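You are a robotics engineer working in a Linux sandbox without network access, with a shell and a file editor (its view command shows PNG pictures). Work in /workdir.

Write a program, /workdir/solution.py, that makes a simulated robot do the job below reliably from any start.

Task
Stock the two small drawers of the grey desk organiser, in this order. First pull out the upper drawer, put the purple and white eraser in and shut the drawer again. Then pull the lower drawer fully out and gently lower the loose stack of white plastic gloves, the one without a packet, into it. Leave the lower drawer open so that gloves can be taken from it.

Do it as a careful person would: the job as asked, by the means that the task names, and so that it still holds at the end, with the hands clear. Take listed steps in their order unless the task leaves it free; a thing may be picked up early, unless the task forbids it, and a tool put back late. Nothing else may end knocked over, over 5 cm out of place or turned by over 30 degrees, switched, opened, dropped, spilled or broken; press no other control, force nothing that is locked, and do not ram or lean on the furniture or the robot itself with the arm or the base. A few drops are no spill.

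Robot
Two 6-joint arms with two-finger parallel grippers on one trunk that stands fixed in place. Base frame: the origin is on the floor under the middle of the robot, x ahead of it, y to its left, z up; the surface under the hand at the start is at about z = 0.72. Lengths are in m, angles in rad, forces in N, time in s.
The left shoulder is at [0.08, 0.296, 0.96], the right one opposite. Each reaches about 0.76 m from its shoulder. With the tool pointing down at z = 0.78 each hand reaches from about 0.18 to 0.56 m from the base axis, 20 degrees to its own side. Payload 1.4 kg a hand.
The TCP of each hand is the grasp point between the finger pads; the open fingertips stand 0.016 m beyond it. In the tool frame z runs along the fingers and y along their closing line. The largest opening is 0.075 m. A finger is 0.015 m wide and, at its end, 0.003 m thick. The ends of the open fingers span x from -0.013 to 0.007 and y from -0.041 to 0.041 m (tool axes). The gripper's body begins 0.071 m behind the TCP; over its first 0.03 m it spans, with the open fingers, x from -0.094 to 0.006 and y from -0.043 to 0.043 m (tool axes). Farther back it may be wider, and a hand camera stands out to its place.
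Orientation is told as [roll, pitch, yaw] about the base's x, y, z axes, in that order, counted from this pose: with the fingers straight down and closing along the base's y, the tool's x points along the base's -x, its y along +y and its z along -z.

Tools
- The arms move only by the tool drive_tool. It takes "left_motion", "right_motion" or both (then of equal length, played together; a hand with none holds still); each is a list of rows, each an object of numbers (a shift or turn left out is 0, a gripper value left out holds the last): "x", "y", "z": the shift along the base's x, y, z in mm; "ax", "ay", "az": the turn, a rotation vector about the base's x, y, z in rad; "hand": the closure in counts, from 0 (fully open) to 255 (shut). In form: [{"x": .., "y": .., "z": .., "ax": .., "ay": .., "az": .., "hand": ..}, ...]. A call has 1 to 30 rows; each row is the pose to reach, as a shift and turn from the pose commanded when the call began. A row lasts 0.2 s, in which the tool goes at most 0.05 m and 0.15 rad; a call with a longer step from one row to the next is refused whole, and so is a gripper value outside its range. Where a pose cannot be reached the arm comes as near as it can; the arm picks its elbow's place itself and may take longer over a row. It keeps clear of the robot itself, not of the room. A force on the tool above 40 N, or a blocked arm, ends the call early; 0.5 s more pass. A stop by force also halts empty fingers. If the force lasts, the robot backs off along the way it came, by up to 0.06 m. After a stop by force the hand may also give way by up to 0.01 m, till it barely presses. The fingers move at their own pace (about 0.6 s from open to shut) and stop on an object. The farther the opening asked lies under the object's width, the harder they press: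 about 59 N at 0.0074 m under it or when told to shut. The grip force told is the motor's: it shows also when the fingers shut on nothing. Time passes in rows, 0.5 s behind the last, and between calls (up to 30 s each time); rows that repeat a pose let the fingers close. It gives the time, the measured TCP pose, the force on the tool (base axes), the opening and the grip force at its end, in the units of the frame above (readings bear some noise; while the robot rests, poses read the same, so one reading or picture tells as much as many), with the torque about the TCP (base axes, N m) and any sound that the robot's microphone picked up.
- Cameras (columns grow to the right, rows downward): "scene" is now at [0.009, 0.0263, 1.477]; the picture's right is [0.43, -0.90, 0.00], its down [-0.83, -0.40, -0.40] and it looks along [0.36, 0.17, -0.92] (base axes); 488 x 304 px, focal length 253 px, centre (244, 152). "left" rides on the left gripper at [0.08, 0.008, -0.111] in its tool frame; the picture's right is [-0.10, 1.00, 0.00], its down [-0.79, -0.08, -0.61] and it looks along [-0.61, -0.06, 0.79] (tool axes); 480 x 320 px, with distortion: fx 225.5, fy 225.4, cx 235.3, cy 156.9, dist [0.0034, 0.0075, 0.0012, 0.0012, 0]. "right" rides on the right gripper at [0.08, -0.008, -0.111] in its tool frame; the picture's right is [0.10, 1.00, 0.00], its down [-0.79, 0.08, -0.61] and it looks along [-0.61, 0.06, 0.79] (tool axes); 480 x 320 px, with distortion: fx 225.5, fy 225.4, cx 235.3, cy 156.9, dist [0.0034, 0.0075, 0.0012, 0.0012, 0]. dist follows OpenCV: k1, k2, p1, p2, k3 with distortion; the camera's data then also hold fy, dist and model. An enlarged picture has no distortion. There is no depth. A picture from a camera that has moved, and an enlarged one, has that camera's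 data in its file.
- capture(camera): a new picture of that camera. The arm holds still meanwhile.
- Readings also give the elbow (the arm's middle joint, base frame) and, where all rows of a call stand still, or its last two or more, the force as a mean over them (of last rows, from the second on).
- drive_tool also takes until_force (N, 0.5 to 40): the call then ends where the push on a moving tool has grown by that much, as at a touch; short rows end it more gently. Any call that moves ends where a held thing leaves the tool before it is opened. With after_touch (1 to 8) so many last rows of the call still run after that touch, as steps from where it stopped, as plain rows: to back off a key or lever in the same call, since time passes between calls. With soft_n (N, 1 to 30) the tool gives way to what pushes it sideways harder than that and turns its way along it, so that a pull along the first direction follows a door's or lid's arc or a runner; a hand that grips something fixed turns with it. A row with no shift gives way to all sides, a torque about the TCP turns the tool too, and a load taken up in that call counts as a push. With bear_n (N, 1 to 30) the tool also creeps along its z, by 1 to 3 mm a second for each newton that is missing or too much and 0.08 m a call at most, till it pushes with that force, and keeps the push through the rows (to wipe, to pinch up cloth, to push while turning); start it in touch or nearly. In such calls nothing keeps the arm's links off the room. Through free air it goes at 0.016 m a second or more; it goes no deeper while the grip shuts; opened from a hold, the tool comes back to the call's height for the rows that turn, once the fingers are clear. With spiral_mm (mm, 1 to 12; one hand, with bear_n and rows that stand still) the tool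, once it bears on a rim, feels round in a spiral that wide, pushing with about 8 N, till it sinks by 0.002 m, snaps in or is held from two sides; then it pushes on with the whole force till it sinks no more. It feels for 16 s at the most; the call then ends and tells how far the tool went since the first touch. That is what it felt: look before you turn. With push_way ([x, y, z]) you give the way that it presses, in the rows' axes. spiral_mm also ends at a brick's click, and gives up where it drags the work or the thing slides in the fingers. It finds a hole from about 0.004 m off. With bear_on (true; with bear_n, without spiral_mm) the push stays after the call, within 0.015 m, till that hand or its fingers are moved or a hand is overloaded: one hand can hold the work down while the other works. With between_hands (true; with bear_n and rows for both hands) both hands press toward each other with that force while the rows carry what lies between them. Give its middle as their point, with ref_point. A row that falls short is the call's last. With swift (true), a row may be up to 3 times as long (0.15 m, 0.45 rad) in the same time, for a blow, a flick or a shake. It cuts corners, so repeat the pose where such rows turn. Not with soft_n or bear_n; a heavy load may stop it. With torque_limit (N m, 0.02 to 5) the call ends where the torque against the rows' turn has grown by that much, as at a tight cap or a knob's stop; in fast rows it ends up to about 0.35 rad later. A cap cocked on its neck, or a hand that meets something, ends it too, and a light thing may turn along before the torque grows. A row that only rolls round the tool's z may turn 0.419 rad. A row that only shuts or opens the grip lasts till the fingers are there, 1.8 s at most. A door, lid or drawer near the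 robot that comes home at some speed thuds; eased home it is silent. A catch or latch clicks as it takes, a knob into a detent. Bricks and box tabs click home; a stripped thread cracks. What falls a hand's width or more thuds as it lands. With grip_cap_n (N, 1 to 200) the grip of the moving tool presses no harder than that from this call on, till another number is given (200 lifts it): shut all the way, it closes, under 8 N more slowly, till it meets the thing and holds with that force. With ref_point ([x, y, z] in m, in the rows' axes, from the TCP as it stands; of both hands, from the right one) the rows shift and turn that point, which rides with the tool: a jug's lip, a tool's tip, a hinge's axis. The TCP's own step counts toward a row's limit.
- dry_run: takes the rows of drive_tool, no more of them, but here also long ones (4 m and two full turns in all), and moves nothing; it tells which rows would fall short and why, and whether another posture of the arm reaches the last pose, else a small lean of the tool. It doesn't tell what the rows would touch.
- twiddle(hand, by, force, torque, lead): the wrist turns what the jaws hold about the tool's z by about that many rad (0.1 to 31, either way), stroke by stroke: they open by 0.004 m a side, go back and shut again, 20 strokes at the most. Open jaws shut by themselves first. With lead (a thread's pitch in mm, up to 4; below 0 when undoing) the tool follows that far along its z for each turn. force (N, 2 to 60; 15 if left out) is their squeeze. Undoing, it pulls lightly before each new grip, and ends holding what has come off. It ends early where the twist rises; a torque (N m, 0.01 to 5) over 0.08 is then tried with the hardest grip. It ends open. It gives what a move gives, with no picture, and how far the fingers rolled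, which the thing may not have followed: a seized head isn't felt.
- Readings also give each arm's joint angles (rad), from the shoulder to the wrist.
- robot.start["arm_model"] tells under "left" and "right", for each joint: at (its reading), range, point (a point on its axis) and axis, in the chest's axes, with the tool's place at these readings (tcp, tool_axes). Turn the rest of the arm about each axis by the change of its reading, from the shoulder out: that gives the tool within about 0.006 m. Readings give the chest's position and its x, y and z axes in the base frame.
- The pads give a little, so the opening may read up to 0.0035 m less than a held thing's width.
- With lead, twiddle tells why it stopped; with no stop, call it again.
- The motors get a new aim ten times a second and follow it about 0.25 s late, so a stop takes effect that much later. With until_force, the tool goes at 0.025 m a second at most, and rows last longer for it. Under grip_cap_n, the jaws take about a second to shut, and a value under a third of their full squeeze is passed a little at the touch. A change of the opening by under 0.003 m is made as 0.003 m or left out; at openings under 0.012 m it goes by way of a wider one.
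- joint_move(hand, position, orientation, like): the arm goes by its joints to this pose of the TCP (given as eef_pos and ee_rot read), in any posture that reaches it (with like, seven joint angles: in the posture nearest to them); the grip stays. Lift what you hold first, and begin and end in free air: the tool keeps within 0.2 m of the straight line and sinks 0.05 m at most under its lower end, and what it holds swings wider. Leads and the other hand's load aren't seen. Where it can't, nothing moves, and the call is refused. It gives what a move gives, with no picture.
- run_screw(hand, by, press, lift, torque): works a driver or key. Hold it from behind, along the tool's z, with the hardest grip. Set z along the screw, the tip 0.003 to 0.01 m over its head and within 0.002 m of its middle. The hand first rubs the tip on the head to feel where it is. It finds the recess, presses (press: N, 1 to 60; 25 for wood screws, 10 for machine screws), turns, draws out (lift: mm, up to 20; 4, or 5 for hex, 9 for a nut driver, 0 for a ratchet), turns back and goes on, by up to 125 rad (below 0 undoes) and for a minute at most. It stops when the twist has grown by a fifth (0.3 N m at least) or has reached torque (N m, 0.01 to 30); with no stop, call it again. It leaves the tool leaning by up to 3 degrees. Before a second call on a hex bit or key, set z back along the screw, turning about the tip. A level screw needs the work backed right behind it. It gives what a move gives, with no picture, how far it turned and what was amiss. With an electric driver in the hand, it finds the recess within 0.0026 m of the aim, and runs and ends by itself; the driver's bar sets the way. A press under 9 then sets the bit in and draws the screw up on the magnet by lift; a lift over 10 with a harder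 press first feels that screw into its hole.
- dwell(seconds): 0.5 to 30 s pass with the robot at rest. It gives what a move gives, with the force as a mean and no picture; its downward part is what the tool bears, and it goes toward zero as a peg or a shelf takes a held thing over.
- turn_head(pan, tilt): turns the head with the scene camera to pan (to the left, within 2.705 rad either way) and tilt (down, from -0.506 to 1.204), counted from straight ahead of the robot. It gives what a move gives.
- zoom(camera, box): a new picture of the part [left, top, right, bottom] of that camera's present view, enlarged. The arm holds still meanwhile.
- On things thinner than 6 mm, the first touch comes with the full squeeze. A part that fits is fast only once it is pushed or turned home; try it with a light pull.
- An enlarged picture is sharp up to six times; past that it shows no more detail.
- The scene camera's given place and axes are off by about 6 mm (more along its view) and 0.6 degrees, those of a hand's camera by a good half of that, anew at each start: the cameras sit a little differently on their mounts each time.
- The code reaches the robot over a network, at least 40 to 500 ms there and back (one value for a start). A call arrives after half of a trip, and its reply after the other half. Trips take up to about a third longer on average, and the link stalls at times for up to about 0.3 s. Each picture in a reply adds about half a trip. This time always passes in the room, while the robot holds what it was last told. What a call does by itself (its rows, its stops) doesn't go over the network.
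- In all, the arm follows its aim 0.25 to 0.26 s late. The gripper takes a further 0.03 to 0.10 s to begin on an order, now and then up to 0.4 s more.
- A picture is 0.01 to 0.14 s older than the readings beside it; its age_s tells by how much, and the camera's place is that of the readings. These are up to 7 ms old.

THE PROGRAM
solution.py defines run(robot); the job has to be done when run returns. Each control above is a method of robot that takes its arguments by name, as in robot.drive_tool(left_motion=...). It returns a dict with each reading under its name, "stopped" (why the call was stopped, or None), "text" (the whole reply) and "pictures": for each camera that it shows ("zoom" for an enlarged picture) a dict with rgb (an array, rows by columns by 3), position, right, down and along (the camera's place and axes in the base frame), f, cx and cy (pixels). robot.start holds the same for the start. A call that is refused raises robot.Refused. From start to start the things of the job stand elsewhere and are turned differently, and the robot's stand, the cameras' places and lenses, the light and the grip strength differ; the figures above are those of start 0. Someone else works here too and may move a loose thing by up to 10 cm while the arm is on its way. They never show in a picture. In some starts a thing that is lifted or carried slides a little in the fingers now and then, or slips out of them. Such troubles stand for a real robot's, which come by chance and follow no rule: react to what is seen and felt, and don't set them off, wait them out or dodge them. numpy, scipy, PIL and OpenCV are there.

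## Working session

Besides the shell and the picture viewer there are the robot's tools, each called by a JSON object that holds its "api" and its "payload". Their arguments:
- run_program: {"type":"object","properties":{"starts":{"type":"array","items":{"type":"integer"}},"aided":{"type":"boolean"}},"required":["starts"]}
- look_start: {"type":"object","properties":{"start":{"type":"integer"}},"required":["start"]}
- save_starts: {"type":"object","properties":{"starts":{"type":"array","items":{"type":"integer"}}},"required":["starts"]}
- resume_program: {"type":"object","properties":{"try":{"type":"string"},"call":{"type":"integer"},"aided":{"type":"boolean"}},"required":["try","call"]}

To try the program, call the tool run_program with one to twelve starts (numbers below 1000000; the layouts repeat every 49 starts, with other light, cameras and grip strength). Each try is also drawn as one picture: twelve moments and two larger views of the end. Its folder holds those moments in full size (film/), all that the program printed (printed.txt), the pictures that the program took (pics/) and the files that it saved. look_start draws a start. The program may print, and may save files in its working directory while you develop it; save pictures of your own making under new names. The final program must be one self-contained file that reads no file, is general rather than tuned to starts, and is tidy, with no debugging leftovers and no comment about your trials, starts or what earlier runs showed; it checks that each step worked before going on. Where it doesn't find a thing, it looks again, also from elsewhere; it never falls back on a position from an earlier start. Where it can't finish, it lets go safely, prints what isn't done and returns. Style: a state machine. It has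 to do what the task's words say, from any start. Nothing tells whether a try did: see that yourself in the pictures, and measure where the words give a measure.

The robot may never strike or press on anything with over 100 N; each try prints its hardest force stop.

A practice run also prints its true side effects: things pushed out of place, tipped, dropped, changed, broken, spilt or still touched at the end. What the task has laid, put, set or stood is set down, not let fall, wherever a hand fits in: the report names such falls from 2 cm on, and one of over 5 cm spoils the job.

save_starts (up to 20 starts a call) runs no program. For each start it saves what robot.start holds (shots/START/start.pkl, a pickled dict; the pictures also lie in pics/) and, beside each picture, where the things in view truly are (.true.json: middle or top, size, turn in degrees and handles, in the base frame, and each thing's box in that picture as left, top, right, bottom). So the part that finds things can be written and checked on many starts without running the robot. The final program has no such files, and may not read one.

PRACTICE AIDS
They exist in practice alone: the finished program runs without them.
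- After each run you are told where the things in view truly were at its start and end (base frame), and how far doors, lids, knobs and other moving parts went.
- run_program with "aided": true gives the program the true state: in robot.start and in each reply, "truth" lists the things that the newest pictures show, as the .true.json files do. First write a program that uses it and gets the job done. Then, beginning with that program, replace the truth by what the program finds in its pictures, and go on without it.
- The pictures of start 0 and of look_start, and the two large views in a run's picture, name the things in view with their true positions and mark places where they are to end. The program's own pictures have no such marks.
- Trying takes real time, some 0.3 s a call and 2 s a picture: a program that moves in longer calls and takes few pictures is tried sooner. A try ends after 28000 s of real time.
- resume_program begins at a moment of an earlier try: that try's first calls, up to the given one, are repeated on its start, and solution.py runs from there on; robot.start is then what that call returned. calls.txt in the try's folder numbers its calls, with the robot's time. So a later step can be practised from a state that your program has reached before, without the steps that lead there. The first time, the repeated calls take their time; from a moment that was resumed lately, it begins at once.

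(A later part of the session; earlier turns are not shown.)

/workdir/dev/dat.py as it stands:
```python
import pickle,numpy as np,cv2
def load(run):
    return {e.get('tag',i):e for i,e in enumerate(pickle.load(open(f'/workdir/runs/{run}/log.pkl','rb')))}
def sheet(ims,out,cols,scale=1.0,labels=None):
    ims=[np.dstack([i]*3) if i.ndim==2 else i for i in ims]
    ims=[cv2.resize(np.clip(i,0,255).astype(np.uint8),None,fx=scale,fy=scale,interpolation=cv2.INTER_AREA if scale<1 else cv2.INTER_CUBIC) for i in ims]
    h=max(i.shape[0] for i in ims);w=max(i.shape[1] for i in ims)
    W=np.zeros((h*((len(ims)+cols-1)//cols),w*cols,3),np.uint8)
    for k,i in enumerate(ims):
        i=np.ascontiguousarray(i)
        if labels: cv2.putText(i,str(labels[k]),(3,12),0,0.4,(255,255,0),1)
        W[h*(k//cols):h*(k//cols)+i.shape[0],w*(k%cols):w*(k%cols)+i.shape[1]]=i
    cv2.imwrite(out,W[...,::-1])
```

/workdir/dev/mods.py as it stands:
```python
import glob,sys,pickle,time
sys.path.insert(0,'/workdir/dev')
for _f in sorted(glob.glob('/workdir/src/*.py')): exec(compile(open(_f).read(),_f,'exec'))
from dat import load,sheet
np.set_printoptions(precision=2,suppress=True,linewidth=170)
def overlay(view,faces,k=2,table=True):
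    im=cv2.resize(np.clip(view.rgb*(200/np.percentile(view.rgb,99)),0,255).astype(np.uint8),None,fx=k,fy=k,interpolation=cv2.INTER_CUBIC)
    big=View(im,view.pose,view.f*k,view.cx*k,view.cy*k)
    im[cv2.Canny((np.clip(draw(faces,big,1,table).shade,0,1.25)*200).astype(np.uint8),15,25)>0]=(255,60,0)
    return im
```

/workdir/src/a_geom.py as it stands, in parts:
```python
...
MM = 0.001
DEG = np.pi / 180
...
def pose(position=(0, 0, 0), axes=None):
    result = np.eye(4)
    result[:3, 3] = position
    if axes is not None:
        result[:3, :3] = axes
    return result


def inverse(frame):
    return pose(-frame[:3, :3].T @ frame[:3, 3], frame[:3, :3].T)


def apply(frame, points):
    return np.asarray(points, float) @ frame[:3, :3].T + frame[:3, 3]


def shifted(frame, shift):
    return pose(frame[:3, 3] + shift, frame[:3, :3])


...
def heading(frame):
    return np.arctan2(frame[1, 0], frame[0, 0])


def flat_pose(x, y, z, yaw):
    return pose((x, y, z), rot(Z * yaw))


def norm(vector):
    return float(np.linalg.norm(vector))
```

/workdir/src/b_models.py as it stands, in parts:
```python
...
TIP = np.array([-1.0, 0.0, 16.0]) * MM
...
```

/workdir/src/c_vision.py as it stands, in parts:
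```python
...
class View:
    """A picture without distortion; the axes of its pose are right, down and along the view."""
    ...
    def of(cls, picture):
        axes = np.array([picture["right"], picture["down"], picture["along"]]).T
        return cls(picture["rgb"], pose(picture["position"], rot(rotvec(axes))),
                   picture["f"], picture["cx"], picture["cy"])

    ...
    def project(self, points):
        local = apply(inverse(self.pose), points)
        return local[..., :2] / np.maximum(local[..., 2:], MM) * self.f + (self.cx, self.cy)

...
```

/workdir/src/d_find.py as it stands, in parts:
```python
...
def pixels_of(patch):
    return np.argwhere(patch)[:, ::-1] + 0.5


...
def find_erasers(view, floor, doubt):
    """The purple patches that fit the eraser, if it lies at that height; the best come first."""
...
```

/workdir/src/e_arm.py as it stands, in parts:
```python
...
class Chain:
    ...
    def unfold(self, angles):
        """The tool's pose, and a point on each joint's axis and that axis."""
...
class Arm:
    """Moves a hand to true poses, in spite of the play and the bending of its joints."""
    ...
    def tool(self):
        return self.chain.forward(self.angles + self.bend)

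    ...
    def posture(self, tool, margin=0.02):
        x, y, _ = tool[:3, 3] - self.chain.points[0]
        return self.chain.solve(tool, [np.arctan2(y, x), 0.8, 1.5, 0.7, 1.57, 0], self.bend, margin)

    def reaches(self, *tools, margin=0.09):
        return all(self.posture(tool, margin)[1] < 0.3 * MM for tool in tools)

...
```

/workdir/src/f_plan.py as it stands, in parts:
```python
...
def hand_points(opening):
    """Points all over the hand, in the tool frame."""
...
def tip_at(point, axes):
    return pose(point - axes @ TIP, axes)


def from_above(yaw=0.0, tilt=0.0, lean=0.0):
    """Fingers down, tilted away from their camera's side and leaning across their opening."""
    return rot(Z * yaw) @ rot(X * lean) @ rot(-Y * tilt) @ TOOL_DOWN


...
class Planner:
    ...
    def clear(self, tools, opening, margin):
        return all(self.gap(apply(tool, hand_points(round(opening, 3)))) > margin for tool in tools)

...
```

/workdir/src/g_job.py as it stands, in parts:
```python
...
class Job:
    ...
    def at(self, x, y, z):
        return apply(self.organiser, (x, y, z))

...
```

```bash
cd /workdir && cat > dev/b11.py <<'E'
from mods import *
import re
class R: pass
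r=R(); r.start=pickle.load(open('/workdir/shots/0/start.pkl','rb')); arm=Arm(r,'left')
print(arm.chain.points/MM, arm.chain.tool[:3,3]/MM)
for tag,tools,txt in pickle.load(open('/workdir/runs/015_start0/dry.pkl','rb')):
    if not txt: continue
    m=re.search(r'\(row (\d+): ([^;]*)',txt)
    if not m: print(tag,txt[:80]); continue
    k=int(m.group(1))-1; why=m.group(2)
    if 'joint' in why: continue
    t=tools[k]; q,e=arm.posture(t); P=arm.chain.unfold(q)[1]
    if tag[0]=='front' and tag[2]>0.8 and tag[3]!=26: continue
    print(tag,why[19:],'x %.0f'%(apply(t,TIP)[0]/MM),np.round(q,1),'wrist',np.round(P[3]/MM),np.round(P[4]/MM),'ok' if e<3e-4 else 'unreach')
E
python3 dev/b11.py | cut -c1-170
```

```text
[[  60.   300.1  919.1]
 [  79.7  296.5  960. ]
 [ 105.7  291.8 1222.7]
 [ 352.3  247.3 1251.3]
 [ 390.3  240.5 1176.8]
 [ 350.9  247.4 1142.1]] [ 305.1  247.1 1011.7]
('front', 0.1, 0.775, 26, 0) the robot's body x 360 [ 1.1  0.7  2.5 -0.9  2.5 -0.9] wrist [171. 103. 907.] [210.  33. 883.] ok
('front', 0.1, 0.775, 26, -12) the robot's body x 400 [ 0.9  0.8  2.6 -1.3  2.2 -1.2] wrist [191. 141. 894.] [244.  76. 888.] ok
('front', 0.1, 0.775, 34, 0) the robot's body x 330 [ 1.1  0.6  2.5 -0.5  2.4 -0.7] wrist [161.  93. 939.] [193.  27. 898.] ok
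('front', 0.1, 0.775, 34, -12) the robot's body x 340 [ 1.   0.6  2.7 -0.9  2.2 -1. ] wrist [157. 135. 929.] [197.  65. 905.] ok
('front', 0.1, 0.775, 42, 0) the robot's body x 290 [ 1.2  0.4  2.5 -0.2  2.3 -0.5] wrist [144.  83. 966.] [168.  23. 912.] ok
('front', 0.1, 0.775, 42, -12) the robot's body x 300 [ 1.1  0.4  2.7 -0.6  2.2 -0.8] wrist [141. 123. 959.] [172.  56. 919.] ok
('front', 0.1, 0.82, 26, 0) the robot's body x 300 [ 1.3  0.4  2.6 -0.4  2.6 -0.6] wrist [125.  94. 963.] [146.  25. 921.] ok
('front', 0.1, 0.82, 26, -12) the robot's body x 310 [ 1.2  0.4  2.8 -0.9  2.4 -1. ] wrist [121. 144. 949.] [150.  68. 929.] ok
('front', 0.14, 0.775, 26, 0) the robot's body x 380 [ 0.9  0.7  2.6 -1.1  2.4 -1.1] wrist [181. 143. 901.] [231.  77. 886.] ok
('front', 0.14, 0.775, 26, -12) the robot's body x 410 [ 0.7  0.8  2.7 -1.4  2.1 -1.3] wrist [194. 176. 891.] [255. 119. 889.] ok
('front', 0.14, 0.775, 34, 0) the robot's body x 330 [ 1.   0.5  2.7 -0.7  2.4 -0.8] wrist [156. 135. 936.] [195.  70. 901.] ok
('front', 0.14, 0.775, 34, -12) the robot's body x 340 [ 0.9  0.6  2.8 -1.1  2.2 -1.1] wrist [151. 174. 927.] [199. 108. 906.] ok
('front', 0.14, 0.775, 42, 0) the robot's body x 290 [ 1.1  0.4  2.7 -0.4  2.3 -0.6] wrist [141. 126. 964.] [170.  65. 914.] ok
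('front', 0.14, 0.775, 42, -12) the robot's body x 300 [ 1.1  0.4  2.8 -0.7  2.2 -0.9] wrist [137. 164. 956.] [174.  98. 920.] ok
('front', 0.14, 0.82, 26, 0) the robot's body x 300 [ 1.2  0.4  2.8 -0.6  2.6 -0.7] wrist [121. 138. 960.] [147.  67. 923.] ok
('front', 0.14, 0.82, 26, -12) the robot's body x 310 [ 1.1  0.4  3.  -1.2  2.4 -1.1] wrist [116. 184. 946.] [152. 110. 931.] ok
('front', 0.19, 0.775, 26, 0) the robot's body x 400 [ 0.7  0.8  2.7 -1.4  2.2 -1.2] wrist [189. 188. 895.] [252. 133. 888.] ok
('front', 0.19, 0.775, 34, 0) the robot's body x 330 [ 0.9  0.6  2.9 -1.   2.3 -0.9] wrist [148. 186. 932.] [197. 124. 903.] ok
('front', 0.19, 0.775, 34, -12) the robot's body x 340 [ 0.8  0.7  3.  -1.4  2.  -1.2] wrist [142. 220. 923.] [201. 162. 908.] ok
('front', 0.19, 0.775, 42, 0) the robot's body x 290 [ 1.   0.3  2.9 -0.6  2.3 -0.7] wrist [135. 179. 961.] [172. 118. 917.] ok
('front', 0.19, 0.775, 42, -12) the robot's body x 300 [ 0.9  0.4  3.  -1.   2.1 -1.1] wrist [129. 214. 953.] [177. 153. 923.] ok
('front', 0.19, 0.82, 26, 0) the robot's body x 300 [ 1.1  0.4  3.  -1.   2.5 -0.8] wrist [114. 192. 954.] [149. 121. 927.] ok
('front', 0.24, 0.775, 34, 0) the robot's body x 330 [ 0.7  0.7  3.  -1.4  2.1 -1.1] wrist [138. 233. 926.] [200. 179. 906.] unreach
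('above', -0.05, 0.725, 0, -100) the robot's body x 237 [ 1.2  0.9  1.6  0.7  1.6 -0.6] wrist [230. -92. 981.] [ 246. -129.  907.] ok
('above', -0.05, 0.725, 0, -60) the robot's body x 212 [1.1 0.9 1.6 0.7 1.6 0.1] wrist [234. -87. 981.] [ 250. -123.  907.] ok
('above', -0.05, 0.725, 0, -25) the robot's body x 250 [1.  0.9 1.5 0.7 1.6 0.6] wrist [289. -68. 981.] [ 310. -102.  907.] ok
('above', -0.05, 0.725, 0, 0) the robot's body x 250 [1.  0.9 1.6 0.7 1.6 1. ] wrist [293. -50. 981.] [315. -83. 907.] ok
('above', -0.05, 0.725, 0, 30) the robot's body x 250 [1.  0.8 1.7 0.6 1.6 1.5] wrist [287. -29. 981.] [310. -61. 907.] ok
('above', -0.05, 0.725, 15, -100) the robot's body x 225 [ 1.1  0.7  1.9  0.3  1.4 -0.6] wrist [219. -30. 984.] [243. -79. 921.] ok
('above', -0.05, 0.725, 15, -60) the robot's body x 225 [1.1 0.7 1.9 0.3 1.6 0.1] wrist [214. -28. 984.] [238. -80. 922.] ok
('above', -0.05, 0.725, 15, -25) the robot's body x 275 [1.  0.8 1.8 0.4 1.7 0.6] wrist [261. -34. 984.] [290. -81. 921.] ok
('above', -0.05, 0.725, 15, 0) the robot's body x 287 [1.  0.8 1.7 0.5 1.8 1. ] wrist [276. -41. 985.] [303. -83. 918.] ok
('above', -0.05, 0.725, 15, 30) the robot's body x 275 [1.  0.8 1.7 0.7 1.8 1.6] wrist [270. -53. 986.] [290. -87. 912.] ok
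('above', -0.05, 0.725, 30, -100) the robot's body x 225 [ 1.   0.6  2.2 -0.   1.2 -0.6] wrist [219.  29. 972.] [253. -28. 920.] ok
('above', -0.05, 0.725, 30, -60) the robot's body x 237 [ 1.1  0.6  2.2 -0.2  1.6  0.1] wrist [194.  30. 968.] [226. -34. 924.] ok
('above', -0.05, 0.725, 30, -25) the robot's body x 300 [1.  0.7 2.  0.  1.9 0.5] wrist [235.   0. 971.] [269. -58. 921.] ok
('above', -0.05, 0.725, 30, 0) the robot's body x 312 [1.1 0.8 1.8 0.3 2.  1. ] wrist [249. -32. 975.] [277. -83. 915.] ok
('above', -0.05, 0.725, 30, 30) the robot's body x 300 [1.1 0.9 1.6 0.7 2.1 1.6] wrist [254. -79. 978.] [ 271. -112.  903.] ok
('above', 0.1, 0.725, 0, -100) the robot's body x 237 [ 1.   0.5  2.3  0.4  1.6 -0.8] wrist [230.  58. 981.] [253.  25. 907.] ok
('above', 0.1, 0.725, 0, -60) the robot's body x 212 [ 0.9  0.5  2.3  0.4  1.6 -0.1] wrist [234.  63. 981.] [257.  31. 907.] ok
('above', 0.1, 0.725, 0, -25) the robot's body x 250 [0.8 0.6 2.2 0.4 1.6 0.3] wrist [289.  82. 981.] [318.  55. 907.] ok
('above', 0.1, 0.725, 0, 0) the robot's body x 250 [0.7 0.6 2.2 0.4 1.6 0.7] wrist [293. 100. 981.] [323.  74. 907.] ok
('above', 0.1, 0.725, 0, 30) the robot's body x 250 [0.7 0.5 2.3 0.4 1.6 1.2] wrist [287. 121. 981.] [318.  97. 907.] ok
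('above', 0.1, 0.725, 0, 70) the robot's body x 212 [0.8 0.4 2.5 0.2 1.6 2. ] wrist [227. 140. 981.] [256. 113. 907.] ok
('above', 0.1, 0.725, 15, -100) the robot's body x 225 [ 0.9  0.4  2.5  0.1  1.4 -0.9] wrist [218. 115. 985.] [251.  76. 919.] ok
('above', 0.1, 0.725, 15, -60) the robot's body x 225 [ 0.9  0.4  2.5 -0.   1.5 -0.2] wrist [210. 119. 984.] [247.  75. 922.] ok
('above', 0.1, 0.725, 15, -25) the robot's body x 275 [0.8 0.5 2.4 0.1 1.7 0.3] wrist [257. 115. 984.] [298.  76. 922.] ok
('above', 0.1, 0.725, 15, 0) the robot's body x 287 [0.7 0.5 2.3 0.2 1.7 0.7] wrist [271. 110. 985.] [311.  74. 920.] ok
('above', 0.1, 0.725, 15, 30) the robot's body x 275 [0.8 0.5 2.3 0.3 1.8 1.3] wrist [266. 101. 986.] [298.  70. 915.] ok
('above', 0.1, 0.725, 30, -100) the robot's body x 225 [ 0.7  0.3  2.6 -0.1  1.1 -1. ] wrist [218. 166. 975.] [263. 129. 915.] ok
('above', 0.1, 0.725, 30, -60) the robot's body x 237 [ 0.8  0.3  2.8 -0.5  1.4 -0.2] wrist [185. 172. 969.] [235. 122. 924.] ok
('above', 0.1, 0.725, 30, -25) the robot's body x 300 [ 0.7  0.4  2.6 -0.3  1.7  0.3] wrist [225. 147. 969.] [277.  99. 923.] ok
('above', 0.1, 0.725, 30, 0) the robot's body x 312 [ 0.8  0.5  2.4 -0.1  1.9  0.7] wrist [239. 120. 973.] [284.  74. 919.] ok
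('above', 0.1, 0.725, 30, 30) the robot's body x 300 [0.9 0.5 2.3 0.2 2.1 1.4] wrist [248.  79. 978.] [279.  43. 908.] ok
('above', 0.2, 0.725, 0, -100) the robot's body x 237 [ 0.7  0.4  2.6  0.2  1.6 -1. ] wrist [230. 158. 981.] [260. 132. 907.] ok
('above', 0.2, 0.725, 0, -60) the robot's body x 212 [ 0.7  0.4  2.6  0.2  1.6 -0.4] wrist [234. 163. 981.] [265. 138. 907.] ok
('above', 0.2, 0.725, 0, -25) the robot's body x 250 [0.5 0.4 2.4 0.3 1.6 0. ] wrist [289. 182. 981.] [324. 164. 907.] ok
('above', 0.2, 0.725, 0, 0) the robot's body x 250 [0.4 0.4 2.4 0.3 1.6 0.4] wrist [293. 200. 981.] [329. 184. 907.] ok
('above', 0.2, 0.725, 0, 30) the robot's body x 250 [0.3 0.4 2.5 0.3 1.6 0.9] wrist [287. 221. 981.] [325. 209. 907.] ok
('above', 0.2, 0.725, 0, 70) the robot's body x 212 [0.3 0.2 2.8 0.1 1.6 1.6] wrist [227. 240. 981.] [264. 227. 907.] ok
('above', 0.2, 0.725, 0, 100) the robot's body x 237 [0.3 0.3 2.7 0.1 1.6 2. ] wrist [230. 242. 981.] [268. 230. 907.] unreach
('above', 0.2, 0.725, 15, -100) the robot's body x 225 [ 0.5  0.2  2.7  0.1  1.3 -1.2] wrist [220. 209. 986.] [260. 186. 916.] ok
('above', 0.2, 0.725, 15, -60) the robot's body x 225 [ 0.5  0.2  2.8 -0.1  1.4 -0.5] wrist [208. 213. 984.] [255. 185. 921.] ok
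('above', 0.2, 0.725, 15, -25) the robot's body x 275 [ 0.4  0.3  2.6 -0.1  1.6 -0. ] wrist [252. 210. 984.] [304. 186. 922.] ok
('above', 0.2, 0.725, 15, 0) the robot's body x 287 [ 0.4  0.3  2.6 -0.   1.7  0.4] wrist [266. 207. 984.] [317. 184. 922.] ok
('above', 0.2, 0.725, 15, 30) the robot's body x 287 [0.4 0.4 2.5 0.1 1.8 0.9] wrist [272. 202. 985.] [318. 181. 918.] ok
('above', 0.2, 0.725, 15, 70) the robot's body x 225 [0.6 0.3 2.7 0.3 1.8 1.8] wrist [227. 192. 986.] [256. 173. 910.] ok
('above', 0.2, 0.725, 30, -100) the robot's body x 225 [ 0.3  0.3  2.8  0.1  1.  -1.5] wrist [231. 254. 978.] [272. 243. 906.] ok
('above', 0.2, 0.725, 30, -60) the robot's body x 237 [ 0.3  0.2  3.  -0.4  1.2 -0.6] wrist [182. 257. 972.] [245. 235. 920.] ok
('above', 0.2, 0.725, 30, -25) the robot's body x 300 [ 0.4  0.3  2.8 -0.5  1.5 -0. ] wrist [217. 237. 968.] [283. 210. 924.] ok
('above', 0.2, 0.725, 30, 0) the robot's body x 312 [ 0.5  0.3  2.7 -0.4  1.8  0.4] wrist [228. 215. 970.] [290. 184. 922.] ok
('above', 0.2, 0.725, 30, 30) the robot's body x 300 [ 0.6  0.4  2.6 -0.1  2.   1. ] wrist [238. 183. 976.] [285. 152. 914.] ok
('above', 0.2, 0.725, 30, 70) the robot's body x 225 [0.8 0.4 2.5 0.4 2.  2. ] wrist [219. 136. 976.] [233. 122. 895.] unreach
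('above', 0.3, 0.725, 0, -100) the robot's body x 237 [ 0.2  0.2  2.8  0.1  1.6 -1.5] wrist [230. 258. 981.] [268. 248. 907.] ok
('above', 0.3, 0.725, 0, -60) the robot's body x 212 [ 0.2  0.2  2.8  0.1  1.6 -0.8] wrist [234. 263. 981.] [273. 254. 907.] ok
('above', 0.3, 0.725, 0, -25) the robot's body x 250 [ 0.1  0.4  2.5  0.2  1.6 -0.4] wrist [289. 282. 981.] [328. 279. 907.] ok
('above', 0.3, 0.725, 0, 0) the robot's body x 250 [0.  0.4 2.5 0.2 1.6 0. ] wrist [293. 300. 981.] [333. 300. 907.] ok
('above', 0.3, 0.725, 0, 30) the robot's body x 250 [-0.1  0.4  2.5  0.2  1.6  0.4] wrist [287. 321. 981.] [327. 325. 907.] ok
('above', 0.3, 0.725, 0, 70) the robot's body x 212 [-0.2  0.2  2.8  0.1  1.6  1. ] wrist [227. 340. 981.] [266. 350. 907.] ok
('above', 0.3, 0.725, 0, 100) the robot's body x 237 [-0.2  0.2  2.8  0.1  1.6  1.5] wrist [230. 342. 981.] [268. 352. 907.] ok
('above', 0.3, 0.725, 15, -100) the robot's body x 225 [-0.   0.2  2.8  0.2  1.3 -1.8] wrist [230. 306. 986.] [265. 307. 910.] ok
('above', 0.3, 0.725, 15, -60) the robot's body x 225 [-0.   0.2  2.9  0.   1.3 -1.1] wrist [213. 305. 986.] [261. 306. 917.] ok
('above', 0.3, 0.725, 15, -25) the robot's body x 275 [-0.   0.3  2.7 -0.1  1.5 -0.4] wrist [252. 302. 984.] [308. 303. 921.] ok
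('above', 0.3, 0.725, 15, 0) the robot's body x 287 [ 0.   0.3  2.7 -0.1  1.6  0. ] wrist [263. 300. 984.] [320. 300. 922.] ok
('above', 0.3, 0.725, 15, 30) the robot's body x 287 [ 0.   0.3  2.6 -0.   1.7  0.5] wrist [266. 297. 984.] [321. 297. 921.] ok
('above', 0.3, 0.725, 15, 70) the robot's body x 225 [0.  0.2 2.8 0.1 1.8 1.2] wrist [217. 295. 986.] [262. 293. 915.] ok
('above', 0.3, 0.725, 15, 100) the robot's body x 225 [0.  0.2 2.8 0.2 1.8 1.8] wrist [230. 294. 986.] [265. 293. 910.] ok
('above', 0.3, 0.725, 30, -60) the robot's body x 237 [-0.3  0.2  2.9 -0.1  1.1 -1.3] wrist [201. 344. 978.] [248. 358. 909.] ok
('above', 0.3, 0.725, 30, -25) the robot's body x 300 [-0.1  0.3  2.8 -0.4  1.3 -0.5] wrist [219. 319. 971.] [286. 327. 922.] ok
('above', 0.3, 0.725, 30, 0) the robot's body x 312 [ 0.   0.3  2.8 -0.5  1.6  0. ] wrist [222. 300. 968.] [293. 300. 924.] ok
('above', 0.3, 0.725, 30, 30) the robot's body x 300 [ 0.1  0.3  2.8 -0.4  1.9  0.6] wrist [223. 277. 972.] [289. 268. 921.] ok
('above', 0.3, 0.725, 30, 70) the robot's body x 225 [0.3 0.2 2.9 0.1 2.1 1.6] wrist [206. 250. 978.] [244. 236. 905.] ok
('above', 0.42, 0.725, 0, -60) the robot's body x 212 [-0.4  0.3  2.7  0.2  1.6 -1.5] wrist [234. 383. 981.] [270. 400. 907.] ok
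('above', 0.42, 0.725, 0, -25) the robot's body x 187 [-0.5  0.3  2.7  0.2  1.6 -1. ] wrist [226. 402. 981.] [260. 422. 907.] ok
('above', 0.42, 0.725, 0, 0) the robot's body x 250 [-0.5  0.4  2.4  0.3  1.6 -0.5] wrist [293. 420. 981.] [328. 438. 907.] ok
('above', 0.42, 0.725, 0, 30) the robot's body x 250 [-0.6  0.5  2.4  0.3  1.6 -0. ] wrist [287. 441. 981.] [321. 462. 907.] ok
('above', 0.42, 0.725, 0, 70) the robot's body x 212 [-0.8  0.4  2.5  0.2  1.6  0.5] wrist [227. 460. 981.] [256. 488. 907.] ok
('above', 0.42, 0.725, 0, 100) the robot's body x 225 [-0.8  0.4  2.6  0.2  1.6  0.9] wrist [218. 462. 981.] [245. 491. 907.] ok
('above', 0.42, 0.725, 15, -60) the robot's body x 225 [-0.7  0.3  2.6  0.2  1.3 -1.7] wrist [224. 426. 986.] [253. 449. 911.] ok
('above', 0.42, 0.725, 15, -25) the robot's body x 212 [-0.7  0.2  2.7  0.1  1.3 -1.1] wrist [201. 417. 986.] [238. 447. 917.] ok
('above', 0.42, 0.725, 15, 0) the robot's body x 287 [-0.5  0.4  2.5  0.   1.4 -0.5] wrist [267. 412. 984.] [316. 438. 921.] ok
('above', 0.42, 0.725, 15, 30) the robot's body x 287 [-0.5  0.4  2.5 -0.   1.6  0. ] wrist [266. 408. 984.] [316. 435. 922.] ok
('above', 0.42, 0.725, 15, 70) the robot's body x 225 [-0.6  0.2  2.7 -0.1  1.7  0.6] wrist [210. 405. 984.] [255. 437. 921.] ok
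('above', 0.42, 0.725, 15, 100) the robot's body x 225 [-0.6  0.3  2.7  0.1  1.8  1.1] wrist [219. 410. 986.] [258. 437. 917.] ok
('above', 0.42, 0.725, 30, -60) the robot's body x 225 [-0.9  0.4  2.5  0.4  1.1 -2. ] wrist [207. 478. 977.] [223. 497. 897.] ok
('above', 0.42, 0.725, 30, -25) the robot's body x 212 [-0.9  0.2  2.8 -0.   1.1 -1.4] wrist [159. 436. 978.] [187. 475. 909.] ok
('above', 0.42, 0.725, 30, 0) the robot's body x 312 [-0.5  0.4  2.7 -0.3  1.3 -0.5] wrist [231. 403. 971.] [289. 438. 922.] ok
('above', 0.42, 0.725, 30, 30) the robot's body x 300 [-0.4  0.3  2.8 -0.5  1.6  0.1] wrist [220. 377. 968.] [284. 408. 924.] ok
('above', 0.42, 0.725, 30, 70) the robot's body x 225 [-0.4  0.2  2.9 -0.4  1.9  0.7] wrist [181. 357. 973.] [240. 385. 919.] ok
('above', 0.42, 0.725, 30, 100) the robot's body x 225 [-0.4  0.3  2.8  0.   2.1  1.4] wrist [227. 364. 978.] [271. 381. 909.] ok
```

```bash
cd /workdir && cat > dev/c4.py <<'E'
from mods import *
import mods
np.set_printoptions(precision=1,suppress=True)
cap=[]
_f=mods.fit_eraser
def grab(view,patch,floor,doubt): cap.append(patch); return _f(view,patch,floor,doubt)
mods.fit_eraser=grab
def corners(fr,L,w,h,cam):
    side=apply(inverse(fr),cam)[1]; sec=[(-w/2,h),(w/2,h)]
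    if abs(side)>w/2: sec.append((np.sign(side)*w/2,0))
    return apply(fr,[(x,y,z) for x in (-L/2,L/2) for y,z in sec])
for run,i,dz in (('11',2,0),('28',2,0),('0',2,0),('9',2,0),('28',8,0),('11',11,13.5+9.2),('28',5,7.2+7.4),('28',18,3.4+11)):
    L=pickle.load(open(f'/workdir/runs/014_start{run}/log.pkl','rb')); e=L[i]
    v=View.of(e['pic']).at(e['view']); cap.clear(); E=mods.find_erasers(v,0.72,0.002 if not dz else 0.012)
    if dz: v=v.at(shifted(v.pose,-dz*MM*Z)); cap.clear(); E=mods.find_erasers(v,0.72,0.0005)
    p=max(cap,key=np.sum); a=np.arange(32)*np.pi/16; ways=np.array([np.cos(a),np.sin(a)]); o=(pixels_of(p)@ways).max(0)+0.3
    def r(g): return (v.project(corners(flat_pose(g[0],g[1],.72,g[2]),g[3],g[4],.012,v.pose[:3,3]))@ways).max(0)-o
    f=least_squares(r,[*E[0].pose[:2,3],heading(E[0].pose),.04,.022],x_scale=[MM,MM,.03,MM,MM])
    sc=norm(v.pose[:3,3]-E[0].pose[:3,3])/v.f
    print(run,e['tag'],'L,W',f.x[3:]/MM,'rms mm %.2f'%(np.sqrt(np.mean(f.fun**2))*sc/MM),'mm/px %.2f'%(sc/MM))
E
python3 dev/c4.py; cat > dev/b12.py <<'E'
from mods import *
class R: pass
r=R(); r.start=pickle.load(open('/workdir/shots/0/start.pkl','rb')); a=Arm(r,'left')
for t in (0,12,22,30,38,44,50):
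    print(t,max(x for x in np.arange(.4,.8,.005) if a.reaches(tip_at(np.array([x,.3,.722]),from_above(0,t*DEG)),margin=.04))-.06, 'low',round((apply(tip_at(np.zeros(3),from_above(0,t*DEG)),hand_points(0.)[hand_points(0.)[:,2]<-.06])[:,2].min())/MM))
E
python3 dev/b12.py
```

```text
11 6 survey L,W [36.7 19.8] rms mm 0.40 mm/px 0.87
28 6 survey L,W [36.6 21.5] rms mm 0.32 mm/px 0.73
0 6 survey L,W [36.8 17.9] rms mm 0.50 mm/px 0.58
9 6 survey L,W [36.5 20.2] rms mm 0.27 mm/px 0.78
28 27 survey L,W [34.7 20. ] rms mm 1.26 mm/px 0.76
11 29 fetch_eraser L,W [35.7 21.6] rms mm 0.26 mm/px 0.36
28 13 fetch_eraser L,W [37.1 21.6] rms mm 0.09 mm/px 0.37
28 54 fetch_eraser L,W [35.5 21.4] rms mm 0.37 mm/px 0.33
0 0.48500000000000015 low 80
12 0.5400000000000003 low 77
22 0.5850000000000002 low 68
30 0.6200000000000003 low 48
38 0.6550000000000002 low 27
44 0.6750000000000003 low 11
50 0.6950000000000003 low -6
```

```bash
cd /workdir && python3 - <<'E'
import pickle,numpy as np
for s in (28,11,0):
    L=pickle.load(open(f'runs/014_start{s}/log.pkl','rb')); out=[]
    for e in L[:33 if s==28 else 12]:
        for t in e['truth'] or []:
            if t['name'].startswith('upper org') and 'now' in t and 'fit' in e:
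                ax=-np.array(t['axis']); o=np.array(t['centre'])+ax*(t['now']-0.087)
                out.append('%s:(%.0f,%.0f,%.0f°)'%(e['tag'].split()[0],o[0]*1e3,o[1]*1e3,np.degrees(np.arctan2(ax[1],ax[0]))))
    print(s,' '.join(out))
E
```

```text
28 8:(658,138,-0°) 30:(658,138,-0°) 32:(658,138,-0°) 36:(661,139,-1°) 38:(658,137,-0°) 40:(655,135,1°) 43:(655,135,1°) 60:(655,135,1°) 62:(655,135,1°) 67:(655,135,1°) 69:(655,135,1°) 71:(655,135,1°) 75:(655,134,1°) 78:(656,135,1°) 81:(656,135,1°) 83:(656,135,1°) 87:(657,135,1°) 89:(657,135,1°) 91:(655,132,2°) 94:(655,132,2°) 98:(655,132,2°)
11 8:(658,238,-0°) 10:(658,238,-0°) 12:(658,238,-0°) 16:(662,239,-1°) 18:(662,239,-1°) 20:(661,240,-1°) 23:(662,240,-1°)
0 8:(558,188,-0°) 10:(558,188,-0°) 12:(558,188,-0°) 16:(561,189,-1°) 18:(557,187,-0°) 20:(552,181,2°) 23:(552,181,2°) 31:(552,181,2°)
```

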